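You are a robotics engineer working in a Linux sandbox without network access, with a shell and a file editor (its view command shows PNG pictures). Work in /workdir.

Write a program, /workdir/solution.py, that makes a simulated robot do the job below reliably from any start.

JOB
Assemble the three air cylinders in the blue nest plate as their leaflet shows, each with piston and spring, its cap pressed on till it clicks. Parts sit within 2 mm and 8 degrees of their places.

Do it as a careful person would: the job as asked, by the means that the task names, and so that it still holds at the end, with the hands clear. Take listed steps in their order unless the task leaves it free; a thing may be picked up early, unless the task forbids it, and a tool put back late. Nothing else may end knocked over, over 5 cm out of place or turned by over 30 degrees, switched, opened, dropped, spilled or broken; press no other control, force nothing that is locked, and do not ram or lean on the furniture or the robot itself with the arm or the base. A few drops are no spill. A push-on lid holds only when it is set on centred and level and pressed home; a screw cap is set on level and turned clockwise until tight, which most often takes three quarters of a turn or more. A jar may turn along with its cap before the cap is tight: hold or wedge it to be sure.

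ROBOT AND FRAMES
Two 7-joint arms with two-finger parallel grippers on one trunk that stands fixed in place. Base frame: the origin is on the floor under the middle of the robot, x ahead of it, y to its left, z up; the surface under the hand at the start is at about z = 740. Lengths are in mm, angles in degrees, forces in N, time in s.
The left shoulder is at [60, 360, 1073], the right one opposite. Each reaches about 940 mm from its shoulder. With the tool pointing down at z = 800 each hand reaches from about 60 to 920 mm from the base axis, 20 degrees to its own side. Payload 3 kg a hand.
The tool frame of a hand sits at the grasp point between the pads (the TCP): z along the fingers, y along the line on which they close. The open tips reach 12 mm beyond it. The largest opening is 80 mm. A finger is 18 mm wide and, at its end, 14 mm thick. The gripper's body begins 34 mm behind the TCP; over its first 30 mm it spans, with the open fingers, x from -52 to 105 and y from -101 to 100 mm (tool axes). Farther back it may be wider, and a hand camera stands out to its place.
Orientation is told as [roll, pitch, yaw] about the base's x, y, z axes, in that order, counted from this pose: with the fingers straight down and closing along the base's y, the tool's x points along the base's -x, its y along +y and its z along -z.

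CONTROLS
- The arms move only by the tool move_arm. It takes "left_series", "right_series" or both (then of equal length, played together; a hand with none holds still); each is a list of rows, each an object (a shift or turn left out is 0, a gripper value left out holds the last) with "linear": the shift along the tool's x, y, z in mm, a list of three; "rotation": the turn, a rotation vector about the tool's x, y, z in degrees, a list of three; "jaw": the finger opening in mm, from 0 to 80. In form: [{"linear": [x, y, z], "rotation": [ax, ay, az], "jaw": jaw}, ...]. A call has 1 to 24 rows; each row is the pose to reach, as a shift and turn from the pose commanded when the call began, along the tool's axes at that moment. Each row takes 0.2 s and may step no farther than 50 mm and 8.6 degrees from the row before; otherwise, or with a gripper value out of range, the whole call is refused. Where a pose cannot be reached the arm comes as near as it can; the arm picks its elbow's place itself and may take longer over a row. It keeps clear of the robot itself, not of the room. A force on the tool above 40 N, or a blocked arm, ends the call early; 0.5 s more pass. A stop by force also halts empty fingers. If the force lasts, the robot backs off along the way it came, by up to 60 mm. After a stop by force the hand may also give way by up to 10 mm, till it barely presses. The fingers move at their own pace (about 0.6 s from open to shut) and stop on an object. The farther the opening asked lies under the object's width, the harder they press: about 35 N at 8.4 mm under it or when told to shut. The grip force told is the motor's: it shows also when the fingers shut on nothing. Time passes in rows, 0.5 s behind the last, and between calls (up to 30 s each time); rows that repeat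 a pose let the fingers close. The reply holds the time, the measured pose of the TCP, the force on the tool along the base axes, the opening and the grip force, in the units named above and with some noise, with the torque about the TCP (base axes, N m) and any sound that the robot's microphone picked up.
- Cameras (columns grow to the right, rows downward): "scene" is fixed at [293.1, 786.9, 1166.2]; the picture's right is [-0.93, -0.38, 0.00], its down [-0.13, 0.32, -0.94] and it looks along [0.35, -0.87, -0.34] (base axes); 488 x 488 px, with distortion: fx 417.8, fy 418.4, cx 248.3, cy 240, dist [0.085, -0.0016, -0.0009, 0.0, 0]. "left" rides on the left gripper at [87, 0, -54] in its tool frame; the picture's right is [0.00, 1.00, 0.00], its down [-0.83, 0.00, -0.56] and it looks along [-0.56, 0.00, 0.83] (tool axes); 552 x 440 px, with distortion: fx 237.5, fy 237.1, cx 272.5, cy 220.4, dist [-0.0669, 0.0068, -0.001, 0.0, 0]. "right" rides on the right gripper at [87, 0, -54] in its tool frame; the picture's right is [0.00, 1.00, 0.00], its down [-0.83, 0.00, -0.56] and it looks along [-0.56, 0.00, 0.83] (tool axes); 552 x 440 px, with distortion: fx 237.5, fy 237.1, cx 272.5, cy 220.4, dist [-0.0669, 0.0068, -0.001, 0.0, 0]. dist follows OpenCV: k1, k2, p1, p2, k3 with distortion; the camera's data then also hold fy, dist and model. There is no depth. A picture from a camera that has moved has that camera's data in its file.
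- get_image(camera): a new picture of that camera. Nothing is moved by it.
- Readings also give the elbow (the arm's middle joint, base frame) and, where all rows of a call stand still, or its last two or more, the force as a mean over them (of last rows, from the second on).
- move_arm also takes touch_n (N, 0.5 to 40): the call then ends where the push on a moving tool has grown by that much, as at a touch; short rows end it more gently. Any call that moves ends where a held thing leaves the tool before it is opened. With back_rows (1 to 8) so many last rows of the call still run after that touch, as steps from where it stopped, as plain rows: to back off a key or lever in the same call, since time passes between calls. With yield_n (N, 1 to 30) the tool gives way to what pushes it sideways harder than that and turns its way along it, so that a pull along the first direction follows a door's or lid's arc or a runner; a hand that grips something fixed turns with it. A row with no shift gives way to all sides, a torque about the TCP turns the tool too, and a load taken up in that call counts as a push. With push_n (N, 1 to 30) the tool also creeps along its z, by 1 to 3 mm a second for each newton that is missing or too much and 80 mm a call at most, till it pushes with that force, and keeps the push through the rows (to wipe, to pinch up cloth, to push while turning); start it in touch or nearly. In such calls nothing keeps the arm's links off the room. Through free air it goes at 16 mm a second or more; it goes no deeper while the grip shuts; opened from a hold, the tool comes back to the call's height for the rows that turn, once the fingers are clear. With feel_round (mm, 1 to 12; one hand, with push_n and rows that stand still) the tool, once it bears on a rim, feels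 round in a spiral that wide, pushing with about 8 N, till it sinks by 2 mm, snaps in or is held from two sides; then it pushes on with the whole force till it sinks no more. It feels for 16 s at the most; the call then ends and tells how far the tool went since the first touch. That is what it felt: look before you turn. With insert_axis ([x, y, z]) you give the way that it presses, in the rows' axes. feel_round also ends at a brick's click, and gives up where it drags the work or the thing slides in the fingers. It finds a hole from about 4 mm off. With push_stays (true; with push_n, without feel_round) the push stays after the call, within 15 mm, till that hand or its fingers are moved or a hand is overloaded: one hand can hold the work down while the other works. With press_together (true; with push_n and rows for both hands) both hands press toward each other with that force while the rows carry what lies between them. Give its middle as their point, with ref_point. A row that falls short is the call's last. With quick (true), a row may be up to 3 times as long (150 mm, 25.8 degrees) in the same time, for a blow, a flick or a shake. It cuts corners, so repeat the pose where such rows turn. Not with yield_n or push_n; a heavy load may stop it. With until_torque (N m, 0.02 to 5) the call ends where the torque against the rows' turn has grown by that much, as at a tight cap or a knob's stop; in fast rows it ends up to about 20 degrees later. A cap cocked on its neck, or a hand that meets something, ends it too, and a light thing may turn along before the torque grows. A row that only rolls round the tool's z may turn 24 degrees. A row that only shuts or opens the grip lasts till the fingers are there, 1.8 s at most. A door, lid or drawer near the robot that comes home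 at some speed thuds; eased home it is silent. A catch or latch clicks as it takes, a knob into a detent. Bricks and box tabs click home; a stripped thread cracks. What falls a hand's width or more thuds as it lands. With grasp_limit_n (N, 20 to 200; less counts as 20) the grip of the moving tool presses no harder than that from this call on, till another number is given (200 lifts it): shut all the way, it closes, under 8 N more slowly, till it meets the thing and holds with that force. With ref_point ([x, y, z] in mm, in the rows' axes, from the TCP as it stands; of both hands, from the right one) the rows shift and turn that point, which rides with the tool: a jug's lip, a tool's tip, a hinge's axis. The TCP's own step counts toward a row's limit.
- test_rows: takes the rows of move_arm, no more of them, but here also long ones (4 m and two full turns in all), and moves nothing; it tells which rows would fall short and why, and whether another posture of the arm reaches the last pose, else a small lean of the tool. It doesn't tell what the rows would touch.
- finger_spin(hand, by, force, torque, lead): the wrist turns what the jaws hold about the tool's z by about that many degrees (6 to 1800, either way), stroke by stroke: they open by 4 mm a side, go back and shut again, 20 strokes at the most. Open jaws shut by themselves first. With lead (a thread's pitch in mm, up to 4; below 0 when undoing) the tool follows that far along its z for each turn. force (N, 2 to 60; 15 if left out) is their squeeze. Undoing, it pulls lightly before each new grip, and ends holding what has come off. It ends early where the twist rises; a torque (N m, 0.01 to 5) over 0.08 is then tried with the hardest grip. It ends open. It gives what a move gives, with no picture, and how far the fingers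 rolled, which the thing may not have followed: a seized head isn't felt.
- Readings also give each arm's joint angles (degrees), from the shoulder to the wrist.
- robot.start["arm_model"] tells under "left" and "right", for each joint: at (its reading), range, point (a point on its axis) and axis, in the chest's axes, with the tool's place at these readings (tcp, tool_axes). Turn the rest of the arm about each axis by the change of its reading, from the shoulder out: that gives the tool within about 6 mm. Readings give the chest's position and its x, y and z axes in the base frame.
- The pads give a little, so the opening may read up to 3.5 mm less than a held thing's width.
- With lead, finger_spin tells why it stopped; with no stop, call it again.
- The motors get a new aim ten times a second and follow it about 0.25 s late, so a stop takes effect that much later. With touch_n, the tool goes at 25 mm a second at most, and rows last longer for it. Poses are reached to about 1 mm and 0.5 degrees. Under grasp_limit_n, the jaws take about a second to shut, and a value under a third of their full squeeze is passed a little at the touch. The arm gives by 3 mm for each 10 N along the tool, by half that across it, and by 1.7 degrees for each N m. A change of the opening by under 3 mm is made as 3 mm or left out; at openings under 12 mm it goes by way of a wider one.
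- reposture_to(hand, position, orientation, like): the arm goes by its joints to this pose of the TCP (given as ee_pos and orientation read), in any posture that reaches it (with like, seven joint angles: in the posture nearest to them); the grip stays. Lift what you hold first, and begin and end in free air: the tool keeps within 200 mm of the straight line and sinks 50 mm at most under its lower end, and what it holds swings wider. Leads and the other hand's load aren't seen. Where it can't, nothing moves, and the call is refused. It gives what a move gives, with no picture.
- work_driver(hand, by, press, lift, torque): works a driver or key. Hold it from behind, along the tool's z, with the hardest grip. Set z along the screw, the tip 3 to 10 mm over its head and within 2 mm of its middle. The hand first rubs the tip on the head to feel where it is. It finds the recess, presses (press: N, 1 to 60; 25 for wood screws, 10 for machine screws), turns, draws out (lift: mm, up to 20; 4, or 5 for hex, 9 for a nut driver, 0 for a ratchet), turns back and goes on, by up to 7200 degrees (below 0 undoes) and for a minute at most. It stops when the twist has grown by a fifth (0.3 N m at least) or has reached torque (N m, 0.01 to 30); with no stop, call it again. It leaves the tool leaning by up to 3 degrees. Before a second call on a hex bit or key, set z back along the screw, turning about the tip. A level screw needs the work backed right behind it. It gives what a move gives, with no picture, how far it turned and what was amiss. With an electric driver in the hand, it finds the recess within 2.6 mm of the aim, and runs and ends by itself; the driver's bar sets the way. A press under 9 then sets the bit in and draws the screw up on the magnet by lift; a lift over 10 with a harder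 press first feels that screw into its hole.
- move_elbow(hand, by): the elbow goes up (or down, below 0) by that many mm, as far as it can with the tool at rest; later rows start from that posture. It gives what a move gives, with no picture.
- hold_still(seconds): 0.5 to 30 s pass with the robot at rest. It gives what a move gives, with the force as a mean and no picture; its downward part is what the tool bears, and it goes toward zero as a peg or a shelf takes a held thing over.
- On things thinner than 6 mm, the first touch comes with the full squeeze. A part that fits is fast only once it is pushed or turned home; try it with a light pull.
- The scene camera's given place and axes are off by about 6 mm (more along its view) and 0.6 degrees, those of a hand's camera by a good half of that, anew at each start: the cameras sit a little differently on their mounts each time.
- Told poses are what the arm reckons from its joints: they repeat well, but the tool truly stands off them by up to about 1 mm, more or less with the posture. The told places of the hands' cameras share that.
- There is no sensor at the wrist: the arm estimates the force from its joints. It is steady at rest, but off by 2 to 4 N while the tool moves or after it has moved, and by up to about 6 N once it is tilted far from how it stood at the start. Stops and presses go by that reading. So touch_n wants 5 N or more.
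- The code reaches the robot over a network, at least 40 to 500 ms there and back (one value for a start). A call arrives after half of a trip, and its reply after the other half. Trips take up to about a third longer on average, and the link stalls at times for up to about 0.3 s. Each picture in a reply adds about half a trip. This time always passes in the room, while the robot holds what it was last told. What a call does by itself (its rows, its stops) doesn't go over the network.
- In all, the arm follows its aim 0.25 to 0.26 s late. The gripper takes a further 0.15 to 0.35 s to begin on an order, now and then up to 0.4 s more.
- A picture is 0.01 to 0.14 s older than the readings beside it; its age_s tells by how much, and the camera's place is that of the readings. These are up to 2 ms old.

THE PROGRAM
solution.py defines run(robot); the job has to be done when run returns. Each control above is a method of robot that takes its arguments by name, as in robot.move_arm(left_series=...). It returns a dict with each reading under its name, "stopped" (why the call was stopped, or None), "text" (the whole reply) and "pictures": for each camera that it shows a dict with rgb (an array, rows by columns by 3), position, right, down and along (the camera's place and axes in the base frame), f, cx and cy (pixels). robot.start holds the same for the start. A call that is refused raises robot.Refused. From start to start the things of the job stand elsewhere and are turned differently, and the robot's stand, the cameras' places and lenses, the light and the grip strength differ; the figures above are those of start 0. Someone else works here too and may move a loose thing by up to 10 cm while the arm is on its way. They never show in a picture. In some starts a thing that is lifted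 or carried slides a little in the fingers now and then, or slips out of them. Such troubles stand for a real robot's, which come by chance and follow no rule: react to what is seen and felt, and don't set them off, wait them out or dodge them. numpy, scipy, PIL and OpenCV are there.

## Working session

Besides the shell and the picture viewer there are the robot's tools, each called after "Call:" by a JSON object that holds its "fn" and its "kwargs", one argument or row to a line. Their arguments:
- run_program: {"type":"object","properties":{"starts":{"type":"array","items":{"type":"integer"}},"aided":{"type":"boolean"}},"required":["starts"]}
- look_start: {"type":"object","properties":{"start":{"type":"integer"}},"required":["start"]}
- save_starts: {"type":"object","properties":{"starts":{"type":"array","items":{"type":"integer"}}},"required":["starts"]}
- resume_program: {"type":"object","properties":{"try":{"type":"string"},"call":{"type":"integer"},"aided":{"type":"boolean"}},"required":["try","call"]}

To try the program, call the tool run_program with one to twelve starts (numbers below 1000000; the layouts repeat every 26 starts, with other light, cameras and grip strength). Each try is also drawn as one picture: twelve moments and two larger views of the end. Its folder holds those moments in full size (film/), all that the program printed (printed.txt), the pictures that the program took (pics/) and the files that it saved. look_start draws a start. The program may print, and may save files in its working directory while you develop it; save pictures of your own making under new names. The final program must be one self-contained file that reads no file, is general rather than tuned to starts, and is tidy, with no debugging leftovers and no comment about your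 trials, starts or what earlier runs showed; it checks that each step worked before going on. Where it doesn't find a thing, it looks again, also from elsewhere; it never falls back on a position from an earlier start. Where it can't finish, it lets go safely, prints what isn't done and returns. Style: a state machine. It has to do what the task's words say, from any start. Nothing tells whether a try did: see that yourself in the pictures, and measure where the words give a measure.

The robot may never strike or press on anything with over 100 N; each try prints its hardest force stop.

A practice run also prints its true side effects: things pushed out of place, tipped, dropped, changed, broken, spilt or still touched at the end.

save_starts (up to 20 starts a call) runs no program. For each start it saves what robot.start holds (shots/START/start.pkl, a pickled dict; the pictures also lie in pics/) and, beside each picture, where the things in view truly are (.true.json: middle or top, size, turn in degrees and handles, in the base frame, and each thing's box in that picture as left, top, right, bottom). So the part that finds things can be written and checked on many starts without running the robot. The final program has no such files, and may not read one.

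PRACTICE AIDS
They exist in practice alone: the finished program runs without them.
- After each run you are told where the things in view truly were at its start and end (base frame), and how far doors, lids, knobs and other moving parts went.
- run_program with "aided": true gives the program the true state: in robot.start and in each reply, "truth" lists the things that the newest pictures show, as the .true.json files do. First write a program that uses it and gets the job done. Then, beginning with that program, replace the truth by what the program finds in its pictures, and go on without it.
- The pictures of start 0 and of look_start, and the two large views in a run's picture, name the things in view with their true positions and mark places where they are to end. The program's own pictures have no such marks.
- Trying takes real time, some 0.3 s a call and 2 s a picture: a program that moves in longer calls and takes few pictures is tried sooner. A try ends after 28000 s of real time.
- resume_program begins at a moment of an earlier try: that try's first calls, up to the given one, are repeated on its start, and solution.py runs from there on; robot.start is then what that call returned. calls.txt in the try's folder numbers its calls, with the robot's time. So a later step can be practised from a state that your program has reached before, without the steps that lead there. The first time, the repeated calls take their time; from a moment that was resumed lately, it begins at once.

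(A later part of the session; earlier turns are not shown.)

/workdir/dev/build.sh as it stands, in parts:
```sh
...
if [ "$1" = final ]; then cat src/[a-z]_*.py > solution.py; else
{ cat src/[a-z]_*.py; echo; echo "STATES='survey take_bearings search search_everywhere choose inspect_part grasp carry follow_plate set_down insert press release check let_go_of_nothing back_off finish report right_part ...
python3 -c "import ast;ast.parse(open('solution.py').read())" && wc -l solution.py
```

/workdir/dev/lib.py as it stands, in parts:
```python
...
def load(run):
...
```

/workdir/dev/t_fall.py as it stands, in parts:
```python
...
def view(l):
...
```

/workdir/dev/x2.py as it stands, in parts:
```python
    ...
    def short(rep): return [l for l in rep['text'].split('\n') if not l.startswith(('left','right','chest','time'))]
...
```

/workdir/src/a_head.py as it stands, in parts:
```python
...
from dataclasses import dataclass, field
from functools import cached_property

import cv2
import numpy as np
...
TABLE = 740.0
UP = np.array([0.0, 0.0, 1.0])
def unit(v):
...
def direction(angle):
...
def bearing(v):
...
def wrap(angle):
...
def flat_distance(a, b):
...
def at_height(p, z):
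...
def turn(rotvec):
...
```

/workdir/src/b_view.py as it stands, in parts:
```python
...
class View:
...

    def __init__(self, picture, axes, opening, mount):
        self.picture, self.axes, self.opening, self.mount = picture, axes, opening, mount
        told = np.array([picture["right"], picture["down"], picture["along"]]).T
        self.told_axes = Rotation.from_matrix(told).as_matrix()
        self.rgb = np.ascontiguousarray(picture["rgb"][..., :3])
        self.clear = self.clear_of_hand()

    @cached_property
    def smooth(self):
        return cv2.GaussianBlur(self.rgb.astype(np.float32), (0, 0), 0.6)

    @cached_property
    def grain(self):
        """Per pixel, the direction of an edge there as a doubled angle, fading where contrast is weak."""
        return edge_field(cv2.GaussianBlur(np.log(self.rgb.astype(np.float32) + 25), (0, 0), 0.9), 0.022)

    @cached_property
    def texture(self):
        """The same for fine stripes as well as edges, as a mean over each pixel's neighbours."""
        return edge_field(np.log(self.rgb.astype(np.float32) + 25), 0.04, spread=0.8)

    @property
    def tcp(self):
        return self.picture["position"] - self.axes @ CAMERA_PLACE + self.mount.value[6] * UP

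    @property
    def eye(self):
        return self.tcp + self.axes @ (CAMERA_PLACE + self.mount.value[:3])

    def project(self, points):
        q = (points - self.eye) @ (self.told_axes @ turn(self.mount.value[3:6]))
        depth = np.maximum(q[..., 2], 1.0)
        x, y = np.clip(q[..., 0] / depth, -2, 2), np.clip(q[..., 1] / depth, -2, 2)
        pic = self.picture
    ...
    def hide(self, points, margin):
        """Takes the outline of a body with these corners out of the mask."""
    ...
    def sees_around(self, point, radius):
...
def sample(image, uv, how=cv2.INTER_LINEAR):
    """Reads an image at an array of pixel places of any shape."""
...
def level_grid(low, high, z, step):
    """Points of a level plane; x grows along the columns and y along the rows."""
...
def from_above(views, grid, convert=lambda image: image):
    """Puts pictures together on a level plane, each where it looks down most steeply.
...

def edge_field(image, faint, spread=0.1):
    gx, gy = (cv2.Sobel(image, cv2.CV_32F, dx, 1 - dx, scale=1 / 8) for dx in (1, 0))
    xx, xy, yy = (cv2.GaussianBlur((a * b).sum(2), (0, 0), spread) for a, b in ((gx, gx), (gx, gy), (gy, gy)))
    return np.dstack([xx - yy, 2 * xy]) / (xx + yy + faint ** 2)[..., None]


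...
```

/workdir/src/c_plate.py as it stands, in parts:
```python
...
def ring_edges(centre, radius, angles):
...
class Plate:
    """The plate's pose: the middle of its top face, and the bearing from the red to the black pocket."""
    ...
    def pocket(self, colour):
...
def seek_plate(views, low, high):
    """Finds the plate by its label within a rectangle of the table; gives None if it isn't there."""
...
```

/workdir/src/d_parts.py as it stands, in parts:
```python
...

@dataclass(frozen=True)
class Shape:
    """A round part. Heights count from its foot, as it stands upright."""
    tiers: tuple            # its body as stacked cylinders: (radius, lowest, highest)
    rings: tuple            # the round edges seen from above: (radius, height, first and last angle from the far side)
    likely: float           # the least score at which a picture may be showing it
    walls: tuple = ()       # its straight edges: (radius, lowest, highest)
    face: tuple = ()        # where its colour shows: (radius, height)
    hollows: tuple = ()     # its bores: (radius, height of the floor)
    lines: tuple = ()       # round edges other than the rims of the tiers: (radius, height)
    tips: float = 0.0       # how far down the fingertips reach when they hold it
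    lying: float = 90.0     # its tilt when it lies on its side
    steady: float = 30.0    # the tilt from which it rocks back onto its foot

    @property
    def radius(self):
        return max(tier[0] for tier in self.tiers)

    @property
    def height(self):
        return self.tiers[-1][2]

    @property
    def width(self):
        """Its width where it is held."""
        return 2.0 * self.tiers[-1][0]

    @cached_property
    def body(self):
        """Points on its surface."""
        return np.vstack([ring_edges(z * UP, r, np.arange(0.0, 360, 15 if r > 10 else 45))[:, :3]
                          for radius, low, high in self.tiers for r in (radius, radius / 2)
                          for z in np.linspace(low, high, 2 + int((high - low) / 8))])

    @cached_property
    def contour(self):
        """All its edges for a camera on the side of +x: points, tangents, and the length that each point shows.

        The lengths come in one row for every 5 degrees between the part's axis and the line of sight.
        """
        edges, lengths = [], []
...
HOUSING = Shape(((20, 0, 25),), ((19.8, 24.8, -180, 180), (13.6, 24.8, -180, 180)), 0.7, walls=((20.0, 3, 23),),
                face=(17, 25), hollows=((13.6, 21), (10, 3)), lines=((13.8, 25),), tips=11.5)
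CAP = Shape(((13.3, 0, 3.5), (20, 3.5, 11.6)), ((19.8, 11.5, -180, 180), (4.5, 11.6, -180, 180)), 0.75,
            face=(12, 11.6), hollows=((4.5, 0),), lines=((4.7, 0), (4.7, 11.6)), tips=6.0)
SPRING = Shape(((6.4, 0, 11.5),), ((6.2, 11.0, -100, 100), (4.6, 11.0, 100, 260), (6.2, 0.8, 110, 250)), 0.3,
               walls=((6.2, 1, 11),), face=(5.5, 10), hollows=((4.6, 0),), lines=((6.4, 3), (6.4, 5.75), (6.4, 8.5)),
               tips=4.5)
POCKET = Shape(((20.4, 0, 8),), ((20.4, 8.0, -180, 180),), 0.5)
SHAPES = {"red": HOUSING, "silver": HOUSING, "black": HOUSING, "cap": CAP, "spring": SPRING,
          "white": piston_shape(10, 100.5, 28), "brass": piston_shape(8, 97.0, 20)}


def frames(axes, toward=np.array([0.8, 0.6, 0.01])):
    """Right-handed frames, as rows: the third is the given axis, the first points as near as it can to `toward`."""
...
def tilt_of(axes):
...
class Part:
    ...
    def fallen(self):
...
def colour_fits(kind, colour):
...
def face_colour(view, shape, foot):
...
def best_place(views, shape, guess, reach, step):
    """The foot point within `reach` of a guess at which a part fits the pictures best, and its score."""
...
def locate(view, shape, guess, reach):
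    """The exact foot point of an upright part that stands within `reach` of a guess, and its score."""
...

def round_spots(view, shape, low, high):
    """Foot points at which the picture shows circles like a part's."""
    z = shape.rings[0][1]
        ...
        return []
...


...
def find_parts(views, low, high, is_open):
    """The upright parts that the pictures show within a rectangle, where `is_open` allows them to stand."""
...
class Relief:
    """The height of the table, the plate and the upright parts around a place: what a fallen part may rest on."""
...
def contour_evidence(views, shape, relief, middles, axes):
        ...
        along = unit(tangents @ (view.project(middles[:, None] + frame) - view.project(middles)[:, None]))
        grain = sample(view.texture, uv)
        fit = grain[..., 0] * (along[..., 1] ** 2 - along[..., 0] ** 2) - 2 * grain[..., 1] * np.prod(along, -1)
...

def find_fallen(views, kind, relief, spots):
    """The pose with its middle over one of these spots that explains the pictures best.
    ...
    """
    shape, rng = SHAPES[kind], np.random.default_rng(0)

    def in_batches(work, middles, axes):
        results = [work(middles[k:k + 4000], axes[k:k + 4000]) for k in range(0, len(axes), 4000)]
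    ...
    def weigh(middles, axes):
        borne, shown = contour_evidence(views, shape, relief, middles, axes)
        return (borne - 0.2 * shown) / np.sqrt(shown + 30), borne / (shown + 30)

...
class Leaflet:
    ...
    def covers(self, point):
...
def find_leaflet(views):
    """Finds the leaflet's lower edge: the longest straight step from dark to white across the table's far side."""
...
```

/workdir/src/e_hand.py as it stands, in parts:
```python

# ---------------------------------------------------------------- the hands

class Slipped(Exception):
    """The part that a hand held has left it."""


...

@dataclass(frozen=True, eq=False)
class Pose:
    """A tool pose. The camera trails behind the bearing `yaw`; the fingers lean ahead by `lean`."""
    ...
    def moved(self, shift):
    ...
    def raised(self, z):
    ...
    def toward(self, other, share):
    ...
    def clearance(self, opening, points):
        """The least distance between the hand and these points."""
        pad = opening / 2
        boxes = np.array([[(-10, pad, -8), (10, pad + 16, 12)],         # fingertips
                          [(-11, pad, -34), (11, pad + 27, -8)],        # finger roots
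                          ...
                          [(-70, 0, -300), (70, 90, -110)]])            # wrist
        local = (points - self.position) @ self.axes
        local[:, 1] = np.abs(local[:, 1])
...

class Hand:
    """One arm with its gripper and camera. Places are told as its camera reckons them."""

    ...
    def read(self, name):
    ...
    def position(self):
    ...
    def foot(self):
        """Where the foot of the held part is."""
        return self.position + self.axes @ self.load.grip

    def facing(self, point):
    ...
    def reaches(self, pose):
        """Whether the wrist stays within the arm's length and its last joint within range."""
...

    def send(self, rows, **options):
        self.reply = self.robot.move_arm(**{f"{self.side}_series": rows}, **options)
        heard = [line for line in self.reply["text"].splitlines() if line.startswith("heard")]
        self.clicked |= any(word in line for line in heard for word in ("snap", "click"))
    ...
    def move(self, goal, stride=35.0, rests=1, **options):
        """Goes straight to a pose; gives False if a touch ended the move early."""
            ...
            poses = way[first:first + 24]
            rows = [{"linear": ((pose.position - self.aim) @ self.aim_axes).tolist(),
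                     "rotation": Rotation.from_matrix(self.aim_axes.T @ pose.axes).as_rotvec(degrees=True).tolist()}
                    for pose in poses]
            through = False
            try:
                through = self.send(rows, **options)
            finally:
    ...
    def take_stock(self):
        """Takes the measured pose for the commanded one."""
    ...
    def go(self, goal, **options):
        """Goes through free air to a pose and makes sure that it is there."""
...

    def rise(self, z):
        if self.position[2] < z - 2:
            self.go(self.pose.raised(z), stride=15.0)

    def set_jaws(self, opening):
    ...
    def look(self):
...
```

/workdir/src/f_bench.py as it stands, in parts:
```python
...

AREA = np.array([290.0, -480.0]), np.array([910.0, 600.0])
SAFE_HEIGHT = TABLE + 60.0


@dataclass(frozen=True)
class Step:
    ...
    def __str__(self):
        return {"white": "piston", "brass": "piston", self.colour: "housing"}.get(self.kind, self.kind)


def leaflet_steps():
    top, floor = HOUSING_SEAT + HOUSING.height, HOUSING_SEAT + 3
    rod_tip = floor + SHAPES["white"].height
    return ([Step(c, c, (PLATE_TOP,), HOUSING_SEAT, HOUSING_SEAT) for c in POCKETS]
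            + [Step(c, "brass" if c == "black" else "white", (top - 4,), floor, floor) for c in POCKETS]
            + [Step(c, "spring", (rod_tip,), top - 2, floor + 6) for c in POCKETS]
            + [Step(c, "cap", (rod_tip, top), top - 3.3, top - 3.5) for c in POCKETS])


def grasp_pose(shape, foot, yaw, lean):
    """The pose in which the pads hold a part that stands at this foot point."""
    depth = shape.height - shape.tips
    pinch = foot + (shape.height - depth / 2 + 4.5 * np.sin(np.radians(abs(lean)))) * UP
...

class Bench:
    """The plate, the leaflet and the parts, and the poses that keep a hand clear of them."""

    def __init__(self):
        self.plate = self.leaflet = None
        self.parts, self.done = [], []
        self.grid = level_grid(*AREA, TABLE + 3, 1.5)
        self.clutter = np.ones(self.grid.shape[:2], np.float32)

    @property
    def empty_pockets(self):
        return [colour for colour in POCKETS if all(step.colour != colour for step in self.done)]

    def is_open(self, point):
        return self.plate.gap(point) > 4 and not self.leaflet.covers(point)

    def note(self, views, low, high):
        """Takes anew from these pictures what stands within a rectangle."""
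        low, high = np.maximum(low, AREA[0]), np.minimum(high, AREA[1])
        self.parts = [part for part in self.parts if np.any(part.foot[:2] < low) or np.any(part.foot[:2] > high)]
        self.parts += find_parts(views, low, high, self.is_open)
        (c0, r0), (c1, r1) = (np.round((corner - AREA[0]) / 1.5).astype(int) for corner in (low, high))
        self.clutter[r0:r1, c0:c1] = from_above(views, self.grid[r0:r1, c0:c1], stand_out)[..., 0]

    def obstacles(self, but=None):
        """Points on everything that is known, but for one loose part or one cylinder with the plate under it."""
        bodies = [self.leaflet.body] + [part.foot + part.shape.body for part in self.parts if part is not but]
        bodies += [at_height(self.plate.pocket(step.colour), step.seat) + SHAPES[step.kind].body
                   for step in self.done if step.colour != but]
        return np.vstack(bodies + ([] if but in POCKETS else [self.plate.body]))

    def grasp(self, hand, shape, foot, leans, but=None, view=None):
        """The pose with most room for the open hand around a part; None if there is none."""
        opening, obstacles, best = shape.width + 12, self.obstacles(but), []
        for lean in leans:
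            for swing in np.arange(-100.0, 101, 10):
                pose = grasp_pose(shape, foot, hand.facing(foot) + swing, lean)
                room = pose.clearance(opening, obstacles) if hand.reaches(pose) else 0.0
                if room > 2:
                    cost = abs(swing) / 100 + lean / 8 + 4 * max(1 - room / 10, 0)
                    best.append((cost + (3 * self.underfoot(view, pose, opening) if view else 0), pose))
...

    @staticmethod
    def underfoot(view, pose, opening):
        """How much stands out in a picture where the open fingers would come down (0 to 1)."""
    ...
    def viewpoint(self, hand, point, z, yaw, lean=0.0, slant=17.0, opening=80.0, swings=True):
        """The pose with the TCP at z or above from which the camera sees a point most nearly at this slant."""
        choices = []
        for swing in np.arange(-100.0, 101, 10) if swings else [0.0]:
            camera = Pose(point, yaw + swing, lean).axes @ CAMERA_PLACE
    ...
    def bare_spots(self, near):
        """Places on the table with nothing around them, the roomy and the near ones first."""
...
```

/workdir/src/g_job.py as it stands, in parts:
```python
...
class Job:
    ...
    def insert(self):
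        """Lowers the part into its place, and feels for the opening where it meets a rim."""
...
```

```bash
cd /workdir; cut -c1-260 runs/013_start8/printed.txt | head -3
```

```text
{'stopped': None, 'text': 'every row is in reach', 'every row is in reach': '', 'truth': [{'name': 'blue nest plate', 'centre': [498.0, 93.0, 749.0], 'size': [192.0, 76.0, 18.0], 'yaw': 105.0, 'tilt': 0, 'foot_top_z': [740.0, 758.0]}, {'name': 'red cylinder ho
{'stopped': None, 'text': 'left hand would fall short: row 1, 2 (row 1: the arm is stretched; short by 86.0 mm and 7.0 degrees; no clear posture reaches the last pose from here)', 'left hand would fall short': 'row 1, 2 (row 1: the arm is stretched; short by 8
{'stopped': None, 'text': 'every row is in reach', 'every row is in reach': '', 'truth': [{'name': 'blue nest plate', 'centre': [498.0, 93.0, 749.0], 'size': [192.0, 76.0, 18.0], 'yaw': 105.0, 'tilt': 0, 'foot_top_z': [740.0, 758.0]}, {'name': 'red cylinder ho
```

```bash
cd /workdir; cat > dev/t_chk2.py <<'E'
import sys; sys.path.insert(0,'dev')
from t_fall import *
RODS=[Shape(((4,0,38),),((3.7,37.7,-80,80),),.5,walls=((4,20,36),)),Shape(((4,0,38),),((2.9,38,-80,80),),.5,walls=((4,20,36),))]
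COILS=[Shape(((6.4,0,11.5),),((6.3,11,70,290),),.5),Shape(((6.4,0,11.5),),((6.3,11,70,290),(4.8,11,70,290)),.5)]
def bright(v,foot):
    a=bearing(v.eye-foot)+np.arange(-100.,101,10)
    f=lambda r,z:np.log(sample(v.smooth,v.project(ring_edges(foot+z*UP,r,a)[None,:,:3])).mean(-1)+25)[0]
    return np.mean(f(5.6,11)-f(7.8,11))
for run in ('012_start8','012_start26'):
    L=pickle.load(open(f'runs/{run}/log.pkl','rb'))
    for i,l in enumerate(L):
        n=int(l['tag'].split()[0])
        if ('check' in l['tag'] or 'carry' in l['tag']) and n<12:
            v=view(l); st=leaflet_steps()[n]; pl=Plate(*l['plate']); p=pl.pocket(st.colour)
            h,hs=locate(v,HOUSING,at_height(p,750),2); c,cs=locate(v,CAP,at_height(p,771.5),2)
            o=h if n<9 or 'carry' in l['tag'] else c
            r=[best_place([v],R,at_height(o,753),1.5,.5) for R in RODS]; k=[best_place([v],C,at_height(o,759),1.0,.5) for C in COILS]
            print(run[4:],i,l['tag'],st.kind,'H %.1f %.2f C %.1f %.2f'%(flat_distance(h,p),hs,flat_distance(c,p),cs),'rod',' '.join('%.1f %.2f'%(flat_distance(a,o),b) for a,b in r),'coil',' '.join('%.2f'%b for a,b in k),'%.2f'%bright(v,k[1][0]))
E
python3 dev/t_chk2.py
```

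```text
start8 43 0 carry red H 0.8 0.52 C 2.7 0.38 rod 1.6 0.33 1.8 0.29 coil 0.05 0.05 0.02
start8 44 0 check red H 0.7 0.95 C 1.3 0.49 rod 1.4 0.39 1.8 0.35 coil 0.61 0.55 0.08
start8 60 1 carry silver H 1.2 0.53 C 1.7 0.32 rod 1.8 0.26 2.1 0.19 coil 0.06 0.04 0.02
start8 61 1 check silver H 0.5 0.91 C 2.1 0.52 rod 1.4 0.46 2.1 0.57 coil 0.81 0.80 0.17
start8 64 2 carry black H 1.4 0.53 C 3.2 0.26 rod 1.8 0.23 1.8 0.17 coil 0.08 0.06 0.02
start8 65 2 check black H 0.6 0.90 C 2.6 0.56 rod 1.0 0.38 1.6 0.31 coil 0.52 0.26 -0.39
start8 68 3 carry white H 0.3 0.96 C 3.0 0.64 rod 1.6 0.46 1.1 0.38 coil 0.63 0.60 0.09
start8 69 3 check white H 0.9 0.96 C 2.4 0.63 rod 0.0 0.98 0.0 0.95 coil 0.55 0.55 0.12
start8 72 4 carry white H 0.1 0.91 C 2.5 0.66 rod 2.1 0.55 1.8 0.50 coil 0.86 0.84 0.19
start8 74 4 check white H 0.4 0.89 C 3.1 0.50 rod 0.5 0.96 0.5 0.94 coil 0.64 0.49 0.18
start8 77 5 carry brass H 0.4 0.87 C 1.4 0.57 rod 2.1 0.52 2.1 0.47 coil 0.64 0.35 -0.42
start8 78 5 check brass H 0.8 0.90 C 1.9 0.50 rod 0.0 0.87 0.0 0.82 coil 0.57 0.49 -0.02
start8 81 6 carry spring H 1.5 0.95 C 1.9 0.57 rod 0.0 0.99 0.5 0.96 coil 0.51 0.42 0.12
start8 82 6 check spring H 0.9 0.96 C 2.3 0.63 rod 0.0 0.98 0.5 0.95 coil 0.95 0.77 0.82
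start8 85 7 carry spring H 0.8 0.93 C 3.1 0.54 rod 0.0 0.98 0.5 0.93 coil 0.50 0.46 0.06
start8 86 7 check spring H 0.1 0.92 C 1.5 0.52 rod 0.0 0.97 0.5 0.94 coil 0.91 0.74 0.81
start8 89 8 carry spring H 0.9 0.87 C 1.7 0.49 rod 0.7 0.86 0.0 0.84 coil 0.44 0.39 0.02
start8 90 8 check spring H 0.9 0.88 C 2.2 0.46 rod 0.5 0.90 0.5 0.83 coil 0.92 0.87 1.16
start8 93 9 carry cap H 1.0 0.96 C 2.0 0.63 rod 0.0 0.98 0.5 0.95 coil 0.97 0.83 0.97
start8 94 9 check cap H 1.1 0.33 C 1.1 0.84 rod 0.5 0.86 1.1 0.86 coil 0.02 0.12 -0.03
start8 97 10 carry cap H 0.3 0.90 C 1.8 0.55 rod 0.0 0.96 0.5 0.92 coil 0.94 0.73 0.78
start8 98 10 check cap H 1.4 0.32 C 0.0 0.81 rod 0.5 0.88 1.0 0.84 coil 0.06 0.11 -0.03
start8 101 11 carry cap H 0.7 0.85 C 2.0 0.47 rod 0.5 0.87 0.5 0.88 coil 0.90 0.88 1.01
start8 102 11 check cap H 0.3 0.35 C 0.5 0.86 rod 0.0 0.78 0.7 0.82 coil 0.08 0.13 -0.04
start26 43 0 carry red H 2.8 0.39 C 1.1 0.18 rod 2.1 -0.00 2.1 0.00 coil 0.09 0.09 0.02
start26 46 0 check red H 0.4 0.96 C 3.6 0.65 rod 1.4 0.49 1.5 0.43 coil 0.46 0.41 0.07
start26 49 1 carry silver H 1.7 0.39 C 2.6 0.30 rod 1.5 0.30 1.6 0.28 coil 0.13 0.07 0.01
start26 50 1 check silver H 0.3 0.95 C 2.5 0.42 rod 1.6 0.30 0.7 0.27 coil 0.80 0.77 0.22
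start26 61 2 carry black H 0.2 0.41 C 2.8 0.28 rod 2.1 0.24 2.1 0.30 coil 0.13 0.14 0.00
start26 62 2 check black H 0.3 0.77 C 1.9 0.45 rod 2.1 0.43 2.1 0.38 coil 0.34 0.18 -0.18
start26 65 3 carry white H 0.4 0.94 C 3.0 0.68 rod 1.1 0.42 1.6 0.43 coil 0.32 0.24 0.07
start26 66 3 check white H 0.4 0.94 C 1.0 0.58 rod 0.5 0.98 0.7 0.91 coil 0.48 0.49 0.23
start26 71 4 carry white H 0.3 0.97 C 3.2 0.58 rod 1.4 0.41 1.5 0.27 coil 0.84 0.81 0.21
start26 72 4 check white H 0.2 0.96 C 0.9 0.53 rod 0.7 0.90 0.5 0.86 coil 0.51 0.52 0.24
start26 75 5 carry brass H 0.4 0.78 C 3.0 0.47 rod 1.8 0.53 1.8 0.55 coil 0.47 0.24 -0.21
start26 76 5 check brass H 0.9 0.76 C 0.6 0.46 rod 0.5 0.84 0.7 0.75 coil 0.48 0.36 -0.12
start26 79 6 carry spring H 0.2 0.94 C 0.4 0.61 rod 0.0 0.96 0.7 0.92 coil 0.53 0.60 0.27
start26 80 6 check spring H 0.5 0.94 C 0.3 0.65 rod 0.0 0.96 0.5 0.93 coil 0.96 0.77 1.00
start26 83 7 carry spring H 0.2 0.97 C 2.3 0.56 rod 0.5 0.83 0.7 0.88 coil 0.57 0.47 0.26
start26 84 7 check spring H 0.4 0.97 C 1.0 0.54 rod 0.0 0.83 0.7 0.88 coil 0.93 0.76 0.99
start26 94 8 carry spring H 1.2 0.78 C 0.8 0.52 rod 0.5 0.87 0.5 0.80 coil 0.45 0.33 -0.13
start26 95 8 check spring H 0.9 0.78 C 1.9 0.40 rod 0.5 0.93 0.5 0.91 coil 0.85 0.82 0.73
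start26 98 9 carry cap H 0.8 0.93 C 2.6 0.59 rod 0.0 0.93 0.7 0.92 coil 0.91 0.76 0.81
start26 99 9 check cap H 0.9 0.29 C 0.4 0.84 rod 0.5 0.87 0.7 0.83 coil 0.25 0.22 -0.05
start26 102 10 carry cap H 0.3 0.96 C 1.0 0.52 rod 0.5 0.67 1.1 0.71 coil 0.93 0.76 1.05
start26 103 10 check cap H 1.5 0.33 C 0.8 0.88 rod 0.0 0.86 0.5 0.80 coil 0.24 0.30 -0.05
start26 106 11 carry cap H 0.8 0.75 C 1.9 0.40 rod 0.5 0.91 0.5 0.86 coil 0.86 0.90 0.80
start26 107 11 check cap H 0.9 0.34 C 0.8 0.89 rod 0.7 0.77 1.1 0.82 coil 0.16 0.14 -0.05
```

```bash
cd /workdir; python3 - <<'E'
def sub(path,old,new):
    s=open(path).read(); assert s.count(old)==1,(path,old,s.count(old)); open(path,'w').write(s.replace(old,new))
def between(path,a,b,new):
    s=open(path).read(); i=s.index(a); j=s.index(b,i) if b else len(s); open(path,'w').write(s[:i]+new+s[j:])
sub('src/a_head.py','from functools import cached_property\n','from functools import cached_property\nfrom itertools import islice, permutations, product\n')
b='src/b_view.py'
between(b,'''    @cached_property
    def texture''','''    @property
    def tcp(self):''','''    @cached_property
    def stripes(self):
        """The same for fine stripes, like those of a coil."""
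        image = cv2.GaussianBlur(np.log(self.rgb.astype(np.float32).mean(2) + 25), (0, 0), 0.5)
        a, b, c = (cv2.Sobel(image, cv2.CV_32F, dx, 2 - dx, scale=1 / 4) for dx in (2, 1, 0))
        xx, xy, yy = (cv2.GaussianBlur(k, (0, 0), 0.8) for k in (a * a + b * b, b * (a + c), b * b + c * c))
        return np.dstack([xx - yy, 2 * xy]) / (xx + yy + 0.04 ** 2)[..., None]

''')
sub(b,'def edge_field(image, faint, spread=0.1):','def edge_field(image, faint):')
sub(b,'(cv2.GaussianBlur((a * b).sum(2), (0, 0), spread) for a, b in ((gx','((a * b).sum(2) for a, b in ((gx')
d='src/d_parts.py'
sub(d,'sample(view.texture, uv)','sample(view.stripes if shape is SPRING else view.grain, uv)')
sub(d,'''POCKET = Shape(((20.4, 0, 8),), ((20.4, 8.0, -180, 180),), 0.5)
''','''POCKET = Shape(((20.4, 0, 8),), ((20.4, 8.0, -180, 180),), 0.5)
ROD_IN_BORE = Shape(((4, 0, 38),), ((3.7, 37.7, -80, 80),), 0.68, walls=((4, 20, 36),))
COIL_IN_BORE = Shape(((6.4, 0, 11.5),), ((6.3, 11, 70, 290),), 0.58)
''')
sub(d,'''def round_spots(''','''def coil_in_bore(view, foot):
    """How clearly a picture shows a spring's bright top turn around a rod."""
    foot, score = best_place([view], COIL_IN_BORE, foot, 1.0, 0.5)
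    angles = bearing(view.eye - foot) + np.arange(-100.0, 101, 10)
    turn_of_wire, beside = (np.log(sample(view.smooth, view.project(
        ring_edges(foot + 11 * UP, radius, angles)[:, :3])) + 25).mean() for radius in (5.6, 7.8))
    return (score + turn_of_wire - beside) / 2


def round_spots(''')
sub(d,"(borne - 0.2 * shown) / np.sqrt(shown + 30), borne / (shown + 30)","(borne - 0.15 * shown) / np.sqrt(shown + doubt), borne / (shown + doubt)")
sub(d,'''    shape, rng = SHAPES[kind], np.random.default_rng(0)
''','''    shape, rng = SHAPES[kind], np.random.default_rng(0)
    doubt = 0.5 * shape.contour[2].sum(1).mean()
''')

e='src/e_hand.py'
sub(e,'''@dataclass(frozen=True, eq=False)
class Pose:''','''def hand_boxes(opening):
    """One half of the hand, as boxes in the tool frame."""
    pad = opening / 2
    return np.array([[(-10, pad, -8), (10, pad + 16, 12)],          # fingertip
                     [(-11, pad, -34), (11, pad + 27, -8)],         # finger root
                     [(-32, 0, -110), (32, 102, -34)],              # body
                     [(-52, 0, -110), (0, 50, -34)],                # its back
                     [(0, 0, -110), (108, 20, -45)],                # camera
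                     [(-70, 0, -300), (70, 90, -110)]])             # wrist


HAND_CORNERS = np.array([corner for box in hand_boxes(0) for corner in product(*box.T)])


def sag(points, lean):
    """How far the lowest of some points of the tool frame lies below the TCP when the tool leans."""
    lean = np.radians(lean)
    return np.max(points[:, [0, 2]] @ np.array([np.sin(lean), np.cos(lean)]), axis=0)


@dataclass(frozen=True, eq=False)
class Pose:''')
between(e,'''        pad = opening / 2
        boxes''','''        local = (points''','''        boxes = hand_boxes(opening)
''')
sub(e,'''class Hand:
''','''@dataclass
class Load:
    """A part in a hand."""
    shape: Shape
    grip: np.ndarray        # its foot in the tool frame
    axis: np.ndarray        # its axis in the tool frame
    width: float = 0.0      # the opening that it was gripped at
    view: View = None       # the hand camera's picture right after the grasp

    @cached_property
    def body(self):
        return self.grip + self.shape.body @ frames(self.axis)

    @property
    def bite(self):
        """The length of the part that lies between the pads."""
        _, low, high = self.shape.tiers[-1]
        x, _, z = (self.grip + np.arange(low + 0.25, high, 0.5)[:, None] * self.axis).T
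        return 0.5 * np.sum(np.clip((11.8 - z) / 3, 0, 1) * np.clip((9 - np.abs(x)) / 2, 0, 1))

    def landing(self, lean):
        """The lean at which to put the part down: as upright as the hand allows, else on its side; and its cost."""
        leans = lean + np.arange(-100.0, 101, 4)
        leans = leans[np.abs(leans + 6) < 55]
        tilts = np.degrees(np.arccos(np.clip(-sag(self.axis[None], leans), -1, 1)))
        costs = np.where(tilts < self.shape.steady, tilts, 100 + np.abs(tilts - self.shape.lying))
        costs += 0.2 * np.abs(leans) + 500 * (sag(self.body, leans) < sag(HAND_CORNERS, leans) + 0.7)
        return leans[np.argmin(costs)], costs.min()

    def has_slid(self, later):
        """Whether a later picture shows the part elsewhere in the fingers."""
        first = self.view
        mask = np.zeros_like(first.clear)
        foot = first.tcp + first.axes @ self.grip
        for radius, *ends in self.shape.tiers:
            rims = np.vstack([ring_edges(foot + z * UP, radius + 0.5, np.arange(0.0, 360, 15))[:, :3] for z in ends])
            cv2.fillConvexPoly(mask, cv2.convexHull(np.round(first.project(rims)).astype(np.int32)), 1)
        rows, columns = np.nonzero(mask)
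        shifts = np.arange(-14, 14.1, 0.5)
        before = first.grain[rows, columns]
        after = sample(later.grain, np.stack(np.broadcast_arrays(columns, rows + shifts[:, None]), -1))
        likeness = np.sum(before * after, (1, 2)) / np.sqrt(np.sum(before ** 2) * np.sum(after ** 2, (1, 2)))
        return abs(shifts[np.argmax(likeness)]) > 1 or likeness.max() < 0.35


class Hand:
''')
sub(e,'''        """Where the foot of the held part is."""
        return self.position + self.axes @ self.load.grip
''','''        """Where the foot of the held part is, at the height of its lowest point."""
        return at_height(self.position + self.axes @ self.load.grip,
                         self.position[2] + np.min(self.load.body @ self.axes[2]))

    def safe_height(self, lean):
        """The height of the TCP at which the hand and its load pass over all that is on the table."""
        return SAFE_HEIGHT + max(sag(HAND_CORNERS, lean) + 3, sag(self.load.body, lean) if self.load else 0)
''')
sub(e,'''    def send(self, rows, **options):
        self.reply = self.robot.move_arm(**{f"{self.side}_series": rows}, **options)
''','''    def rows(self, poses):
        return [{"linear": ((pose.position - self.aim) @ self.aim_axes).tolist(),
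                 "rotation": Rotation.from_matrix(self.aim_axes.T @ pose.axes).as_rotvec(degrees=True).tolist()}
                for pose in poses]

    def gets_to(self, pose):
        """Asks the robot whether the arm can come down on a pose from above."""
        above = pose.raised(self.safe_height(pose.lean))
        start = self.pose.raised(above.position[2])
        rows = self.rows([start.toward(above, share) for share in (0.0, 0.3, 0.6, 1.0)] + [pose])
        return "fall short" not in self.robot.test_rows(**{f"{self.side}_series": rows})["text"]

    def send(self, rows, **options):
        self.reply = self.robot.move_arm(**{f"{self.side}_series": rows}, **options)
''')
between(e,'''            rows = [{"linear": ((pose.position''','''            through = False''','')
sub(e,'through = self.send(rows, **options)','through = self.send(self.rows(poses), **options)')
sub(e,'''    def rise(self, z):
        if self.position[2] < z - 2:
''','''    def rise(self, lean=0.0):
        """Goes straight up till it is safe to move about, also at another lean."""
        z = max(self.safe_height(lean), self.safe_height(self.pose.lean))
        if self.position[2] < z - 2:
''')
sub(e,'''# ---------------------------------------------------------------- the hands
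''','''# ---------------------------------------------------------------- the hands

SAFE_HEIGHT = TABLE + 60.0

''')

f='src/f_bench.py'
sub(f,'SAFE_HEIGHT = TABLE + 60.0\n','')
sub(f,'''.get(self.kind, self.kind)

''','''.get(self.kind, self.kind)

    def shows_in(self, view, pocket):
        """Whether a picture shows the part in its place over this pocket."""
        outer, z = (CAP, self.seat) if self.kind == "cap" else (HOUSING, HOUSING_SEAT)
        foot, score = locate(view, outer, at_height(pocket, z), 3)
        if score < outer.likely - 0.08 or flat_distance(foot, pocket) > 2.2:
            return False
        if SHAPES[self.kind] is outer:
            return colour_fits(self.kind, face_colour(view, outer, foot))
        if self.kind == "spring":
            return coil_in_bore(view, at_height(foot, self.seat)) > COIL_IN_BORE.likely
        return best_place([view], ROD_IN_BORE, at_height(foot, self.seat), 1.5, 0.5)[1] > ROD_IN_BORE.likely

''')
between(f,'class Bench:','''    @staticmethod
    def underfoot''','''class Bench:
    """The plate, the leaflet and the parts, and the poses that keep a hand clear of them."""

    def __init__(self):
        self.plate = self.leaflet = None
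        self.parts, self.done = [], []
        self.lost = Counter()       # the kinds of the parts that have gone missing
        self.dismissed = []         # places where a close look found no upright part
        self.grid = level_grid(*AREA, TABLE + 3, 1.5)
        self.clutter = np.ones(self.grid.shape[:2], np.float32)
        self.foreign = None         # the mask of the things that don't belong to the job

    @property
    def empty_pockets(self):
        return [colour for colour in POCKETS if all(step.colour != colour for step in self.done)]

    def fitted(self, but=None):
        return [Part(step.kind, at_height(self.plate.pocket(step.colour), step.seat))
                for step in self.done if step.colour != but]

    def is_open(self, point):
        return self.plate.gap(point) > 4 and not self.leaflet.covers(point)

    def note(self, views, low, high):
        """Takes anew from these pictures what stands within a rectangle."""
        low, high = np.maximum(low, AREA[0]), np.minimum(high, AREA[1])
        before = Counter(part.kind for part in self.parts if part.sure)
        found = [part for part in find_parts(views, low - 10, high + 10, self.is_open)
                 if all(flat_distance(part.foot, place) > 4 for place in self.dismissed)]
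        self.parts = found + [part for part in self.parts
                              if (np.any(part.foot[:2] < low) or np.any(part.foot[:2] > high))
                              and all(flat_distance(part.foot, other.foot) > 12 for other in found)]
        self.lost = self.lost + before - Counter(part.kind for part in self.parts if part.sure)
        (c0, r0), (c1, r1) = (np.round((corner - AREA[0]) / 1.5).astype(int) for corner in (low, high))
        self.clutter[r0:r1, c0:c1] = from_above(views, self.grid[r0:r1, c0:c1], stand_out)[..., 0]
        if self.foreign is None:
            self.foreign = self.unexplained()

    def unexplained(self):
        """The mask of what stands out on the table and is neither a thin line nor a known thing."""
        mask = cv2.morphologyEx((cv2.blur(self.clutter, (5, 5)) > 0.3).astype(np.uint8), cv2.MORPH_OPEN,
                                cv2.getStructuringElement(cv2.MORPH_ELLIPSE, (7, 7))) > 0
        for part in self.parts:
            if part.sure:
                mask &= np.linalg.norm(self.grid - part.foot, axis=-1) > part.shape.radius + 14
        return mask & (self.plate.gap(self.grid) > 14) & (self.grid[..., 0] < self.leaflet.foot[0] + 20)

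    def suspects(self, near):
        """Where a part may lie that was lost near a place: where something new shows, right there, or on the plate."""
        fresh = self.unexplained() & (cv2.dilate(self.foreign.astype(np.uint8), np.ones((9, 9), np.uint8)) == 0)
        fresh &= np.abs(self.grid - near).max(-1) < SEARCH_REACH
        _, _, sizes, centres = cv2.connectedComponentsWithStats(fresh.astype(np.uint8))
        blobs = [at_height(AREA[0] + 1.5 * centre, TABLE) for centre in centres[1:][sizes[1:, 4] > 25]]
        pockets = [self.plate.pocket(colour) for colour in POCKETS if self.plate.gap(near) < 80]
        blobs, pockets = (sorted(places, key=lambda p: flat_distance(p, near)) for places in (blobs, pockets))
        places = []
        for place in blobs[:1] + [near] + blobs[1:4] + pockets:
            if all(flat_distance(place, other) > 40 for other in places):
                places.append(at_height(place, TABLE))
        return places

    def find_fallen(self, views, kinds, centre, reach):
        """The best guess at a part of one of these kinds that lies within `reach` of a place."""
        grid = level_grid(centre[:2] - reach - 30, centre[:2] + reach + 30, TABLE + 6, 1.5)
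        cues = cv2.dilate(cv2.blur(from_above(views, grid, stand_out), (5, 5)), np.ones((5, 5), np.uint8))
        off = np.linalg.norm((grid - centre)[..., :2], axis=-1)
        spots = grid[(off < 10) | (off < reach) & ((cues > 0.3) | (self.plate.gap(grid) < 12))]
        relief = Relief(centre, self.plate, self.fitted() + [part for part in self.parts if part.sure])
        return max((fit_fallen(views, kind, relief, spots) for kind in kinds), key=lambda part: part.score)

    def obstacles(self, but=None, lean=0.0):
        """Points on everything that is known, but for one loose part or one cylinder with the plate under it.

        For a hand that leans so far that its body comes low, the things that don't belong to the job count too.
        """
        bodies = [self.leaflet.body] + [part.body for part in self.parts + self.fitted(but) if part is not but]
        if not -12 < lean <= max(LEANS):
            bodies += [self.grid[::3, ::3][self.foreign[::3, ::3]] + z * UP for z in (10, 28, 46)]
        return np.vstack(bodies + ([] if but in POCKETS else [self.plate.body]))

    def roomiest(self, hand, poses, opening, obstacles, view=None):
        """Of these poses the one with most room for the open hand and the least strain; None if there is none."""
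        choices = []
        for pose in filter(hand.reaches, poses):
            room = pose.clearance(opening, obstacles)
            if room > 2:
                cost = abs(pose.yaw - hand.facing(pose.position)) / 100 + pose.lean / 8 + 4 * max(1 - room / 10, 0)
                choices.append((cost + (3 * self.underfoot(view, pose, opening) if view else 0), pose))
        return min(choices, key=lambda choice: choice[0])[1] if choices else None

    def grasp(self, hand, shape, foot, leans, but=None, view=None):
        """The best pose for the open hand around an upright part."""
        poses = [grasp_pose(shape, foot, hand.facing(foot) + swing, lean) for lean in leans for swing in SWINGS]
        return self.roomiest(hand, poses, shape.width + 12, self.obstacles(but), view)

    def put_down(self, hand, spot, lean):
        """The best pose for the hand with its load on this spot of the table."""
        load = hand.load
        poses = [Pose(spot, hand.facing(spot) + swing, lean) for swing in SWINGS]
        poses = [pose.moved(at_height(-pose.axes @ load.grip, sag(load.body, lean))) for pose in poses]
        return self.roomiest(hand, poses, load.shape.width + 12, self.obstacles(lean=lean))

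    def recoveries(self, hand, fallen):
        """The poses in which a hand can take a fallen part, each with that part; first those that stand it up best."""
        shape, facing = fallen.shape, hand.facing(fallen.foot)
        yaws = [facing + wrap(bearing(fallen.axis) + half - facing) for half in (0, 180)]
        if abs(tilt_of(fallen.axis) - 90) > 75:
            yaws = facing + SWINGS[::2]
        ways_up = [fallen]
        if shape is SPRING:
            ways_up.append(Part(fallen.kind, fallen.foot + shape.height * fallen.axis, fallen.score, -fallen.axis))
        choices = []
        for part, yaw, lean in product(ways_up, yaws, np.arange(-45.0, 31, 5)):
            axes = Pose(part.foot, yaw, lean).axes
            axis = unit(part.axis @ axes * [1, 0, 1])
            for hold, x, z in product(shape.height - np.array([4, 8, 12.5]), (-4, 0, 4), (4, 6.5, 8.5, 10, 11.5)):
                load = Load(shape, np.array([x, 0, z]) - hold * axis, axis)
                pose = Pose(part.foot + hold * part.axis - axes @ [x, 0, z], yaw, lean)
                if pose.position[2] - sag(HAND_CORNERS, lean) > TABLE + 0.9 and load.bite > 3.5:
                    cost = load.landing(lean)[1] + 0.2 * abs(lean) + 5 * max(9 - load.bite, 0) + abs(yaw - facing) / 20
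                    choices.append((cost + abs(x) / 4 + z / 4, pose, part))
        obstacles = {lean: self.obstacles(lean=lean) for lean in np.arange(-45.0, 31, 5)}
        for _, pose, part in sorted(choices, key=lambda choice: choice[0]):
            if hand.reaches(pose) and pose.clearance(shape.width + 7, obstacles[pose.lean]) > 1:
                yield pose, part

    def way_round(self, hand, start, goal):
        """Poses that lead from one pose to another off the leaflet and, with a load, little over the plate."""
        def cost(way):
            legs = [(a, b, flat_distance(a.position, b.position)) for a, b in zip([start] + way, way + [goal])]
            passed = [(a.toward(b, share), length / 12) for a, b, length in legs for share in np.arange(0.04, 1, 1 / 12)]
            margin = hand.load.shape.radius + 5 if hand.load else 0
            return sum(length * (1 + 4 * (self.plate.gap(pose.position) < margin)
                                 + 100 * (pose.clearance(80, self.leaflet.body) < 5)) for pose, length in passed)

        half = start.toward(goal, 0.5)
        corners = [self.plate.centre + turn(self.plate.yaw * UP) @ np.r_[(PLATE_HALF + 30) * signs, 0]
                   for signs in product((-1, 1), repeat=2) if hand.load]
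        corners = [Pose(at_height(corner, half.position[2]), half.yaw, half.lean) for corner in corners]
        corners = [pose for pose in corners if hand.reaches(pose.moved(30 * UP)) and pose.position[0] > AREA[0][0]]
        drawn_back = [pose.moved(min(self.leaflet.foot[0] - 130 - pose.position[0], 0) * direction(0))
                      for pose in (start, goal)]
        return min([[], drawn_back] + [list(way) for count in (1, 2) for way in permutations(corners, count)], key=cost)

''')
sub(f,'''AREA = np.array([290.0, -480.0]), np.array([910.0, 600.0])
''','''AREA = np.array([290.0, -480.0]), np.array([910.0, 600.0])
SEARCH_REACH = 135.0
LEANS = (0.0, 8.0, 14.0, 20.0, 25.0)
SWINGS = np.arange(-100.0, 101, 10)
''')
sub(f,'for swing in np.arange(-100.0, 101, 10) if swings else [0.0]:','for swing in SWINGS if swings else [0.0]:')
sub(d,'def find_fallen(views','def fit_fallen(views')
sub(d,'''    @property
    def middle(self):''','''    @property
    def sure(self):
        return self.score > 0.6

    @property
    def middle(self):''')
E
cat > src/g_job.py <<'E'


# ---------------------------------------------------------------- the job

NUDGES = [np.zeros(3)] + [radius * direction(angle) for radius, count in ((0.8, 6), (1.5, 8))
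                          for angle in np.linspace(0, 360, count, endpoint=False)]


class Job:
    """The state machine. Each state is a method that gives the next state, or None at the end."""

    def __init__(self, robot):
        self.robot = robot
        self.hands = [Hand(robot, side) for side in ("left", "right")]
        self.hand = self.hands[0]
        self.bench = Bench()
        self.steps = leaflet_steps()
        self.tries = Counter()
        self.views, self.suspects = [], []
        self.part = self.leans = self.plan = self.target = self.trouble = None

    @property
    def step(self):
        return self.steps[len(self.bench.done)]

    def run(self):
        state = self.survey
        while state:
            try:
                state = state()
            except Slipped:
                state = self.let_go_of_nothing
            except (Blocked, self.robot.Refused):
                state = self.back_off

    def count(self, what):
        """Counts a try of some kind at the present step; gives its number."""
        self.tries[what, len(self.bench.done)] += 1
        return self.tries[what, len(self.bench.done)]

    def fail(self, trouble):
        self.trouble = trouble
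        return self.finish

    # -- getting about

    def use(self, hand):
        """Makes this the working hand, with the other one out of its way."""
        for other in self.hands:
            if other is not hand and flat_distance(other.position, other.park.position) > 10:
                self.hand = other
                self.travel(other.park)
        self.hand = hand

    def use_hand_near(self, place):
        self.use(min(self.hands, key=lambda hand: max(flat_distance(place, hand.shoulder), 650) - (hand is self.hand)))

    def travel(self, goal, rests=1):
        """Takes the hand, high above the parts, to a pose or over it."""
        hand, bench = self.hand, self.bench
        hand.rise(goal.lean)
        goal = goal.raised(hand.safe_height(goal.lean))
        for pose in (bench.way_round(hand, hand.pose, goal) if bench.plate else []) + [goal]:
            hand.go(pose, rests=rests if pose is goal else 1, stride=25.0 if hand.load else 40.0)

    def lower(self, place, heights, tip=lambda hand: hand.foot):
        """Brings the held part's foot down to each height in turn, steering it onto the plumb line through a place.

        Gives False if something was touched on the way.
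        """
        hand = self.hand
        for z in heights:
            error = at_height(place, z) - tip(hand)
            aside = np.hypot(*error[:2])
            error[:2] *= np.clip(1 - 0.2 / max(aside, 0.1), 0, 0.6 if aside < 1.5 else 1)
            if not hand.move(hand.pose.moved(error), stride=1.5 if error[2] > -25 else 5.0, rests=2, touch_n=6):
                return False
        return True

    def open_and_rise(self):
        hand = self.hand
        width, hand.load = hand.load.shape.width, None
        hand.set_jaws(width + 12)
        hand.rise()

    # -- looking

    def look_from(self, pose, rests=3):
        self.travel(pose, rests)
        return self.hand.look()

    def hide_load(self, view):
        if self.hand.load:
            view.hide(view.tcp + self.hand.load.body @ view.axes.T, 6)
        return view

    def look_over(self, points):
        """Pictures from high above each of these places that the working hand can get near."""
        hand = self.hand
        poses = [self.bench.viewpoint(hand, at_height(p, TABLE), 885.0, hand.facing(p), slant=6.0) for p in points]
        return [self.hide_load(self.look_from(pose)) for pose in poses if pose]

    def look_around(self, centre):
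        return self.look_over([centre + shift for shift in [0 * UP] + [95 * direction(a) for a in (45, 135, 225, 315)]])

    def look_closely(self, place, z):
        """Pictures of a place from several sides."""
        hand = self.hand
        poses = [self.bench.viewpoint(hand, place, z, hand.facing(place) + swing, slant=slant)
                 for swing, slant in ((-80, 24.0), (-20, 10.0), (20, 30.0), (80, 24.0))]
        return [self.look_from(pose) for pose in poses if pose]

    def find_plate_in(self, views, reach):
        bench = self.bench
        plate = seek_plate(views, bench.plate.centre[:2] - reach, bench.plate.centre[:2] + reach)
        if plate:
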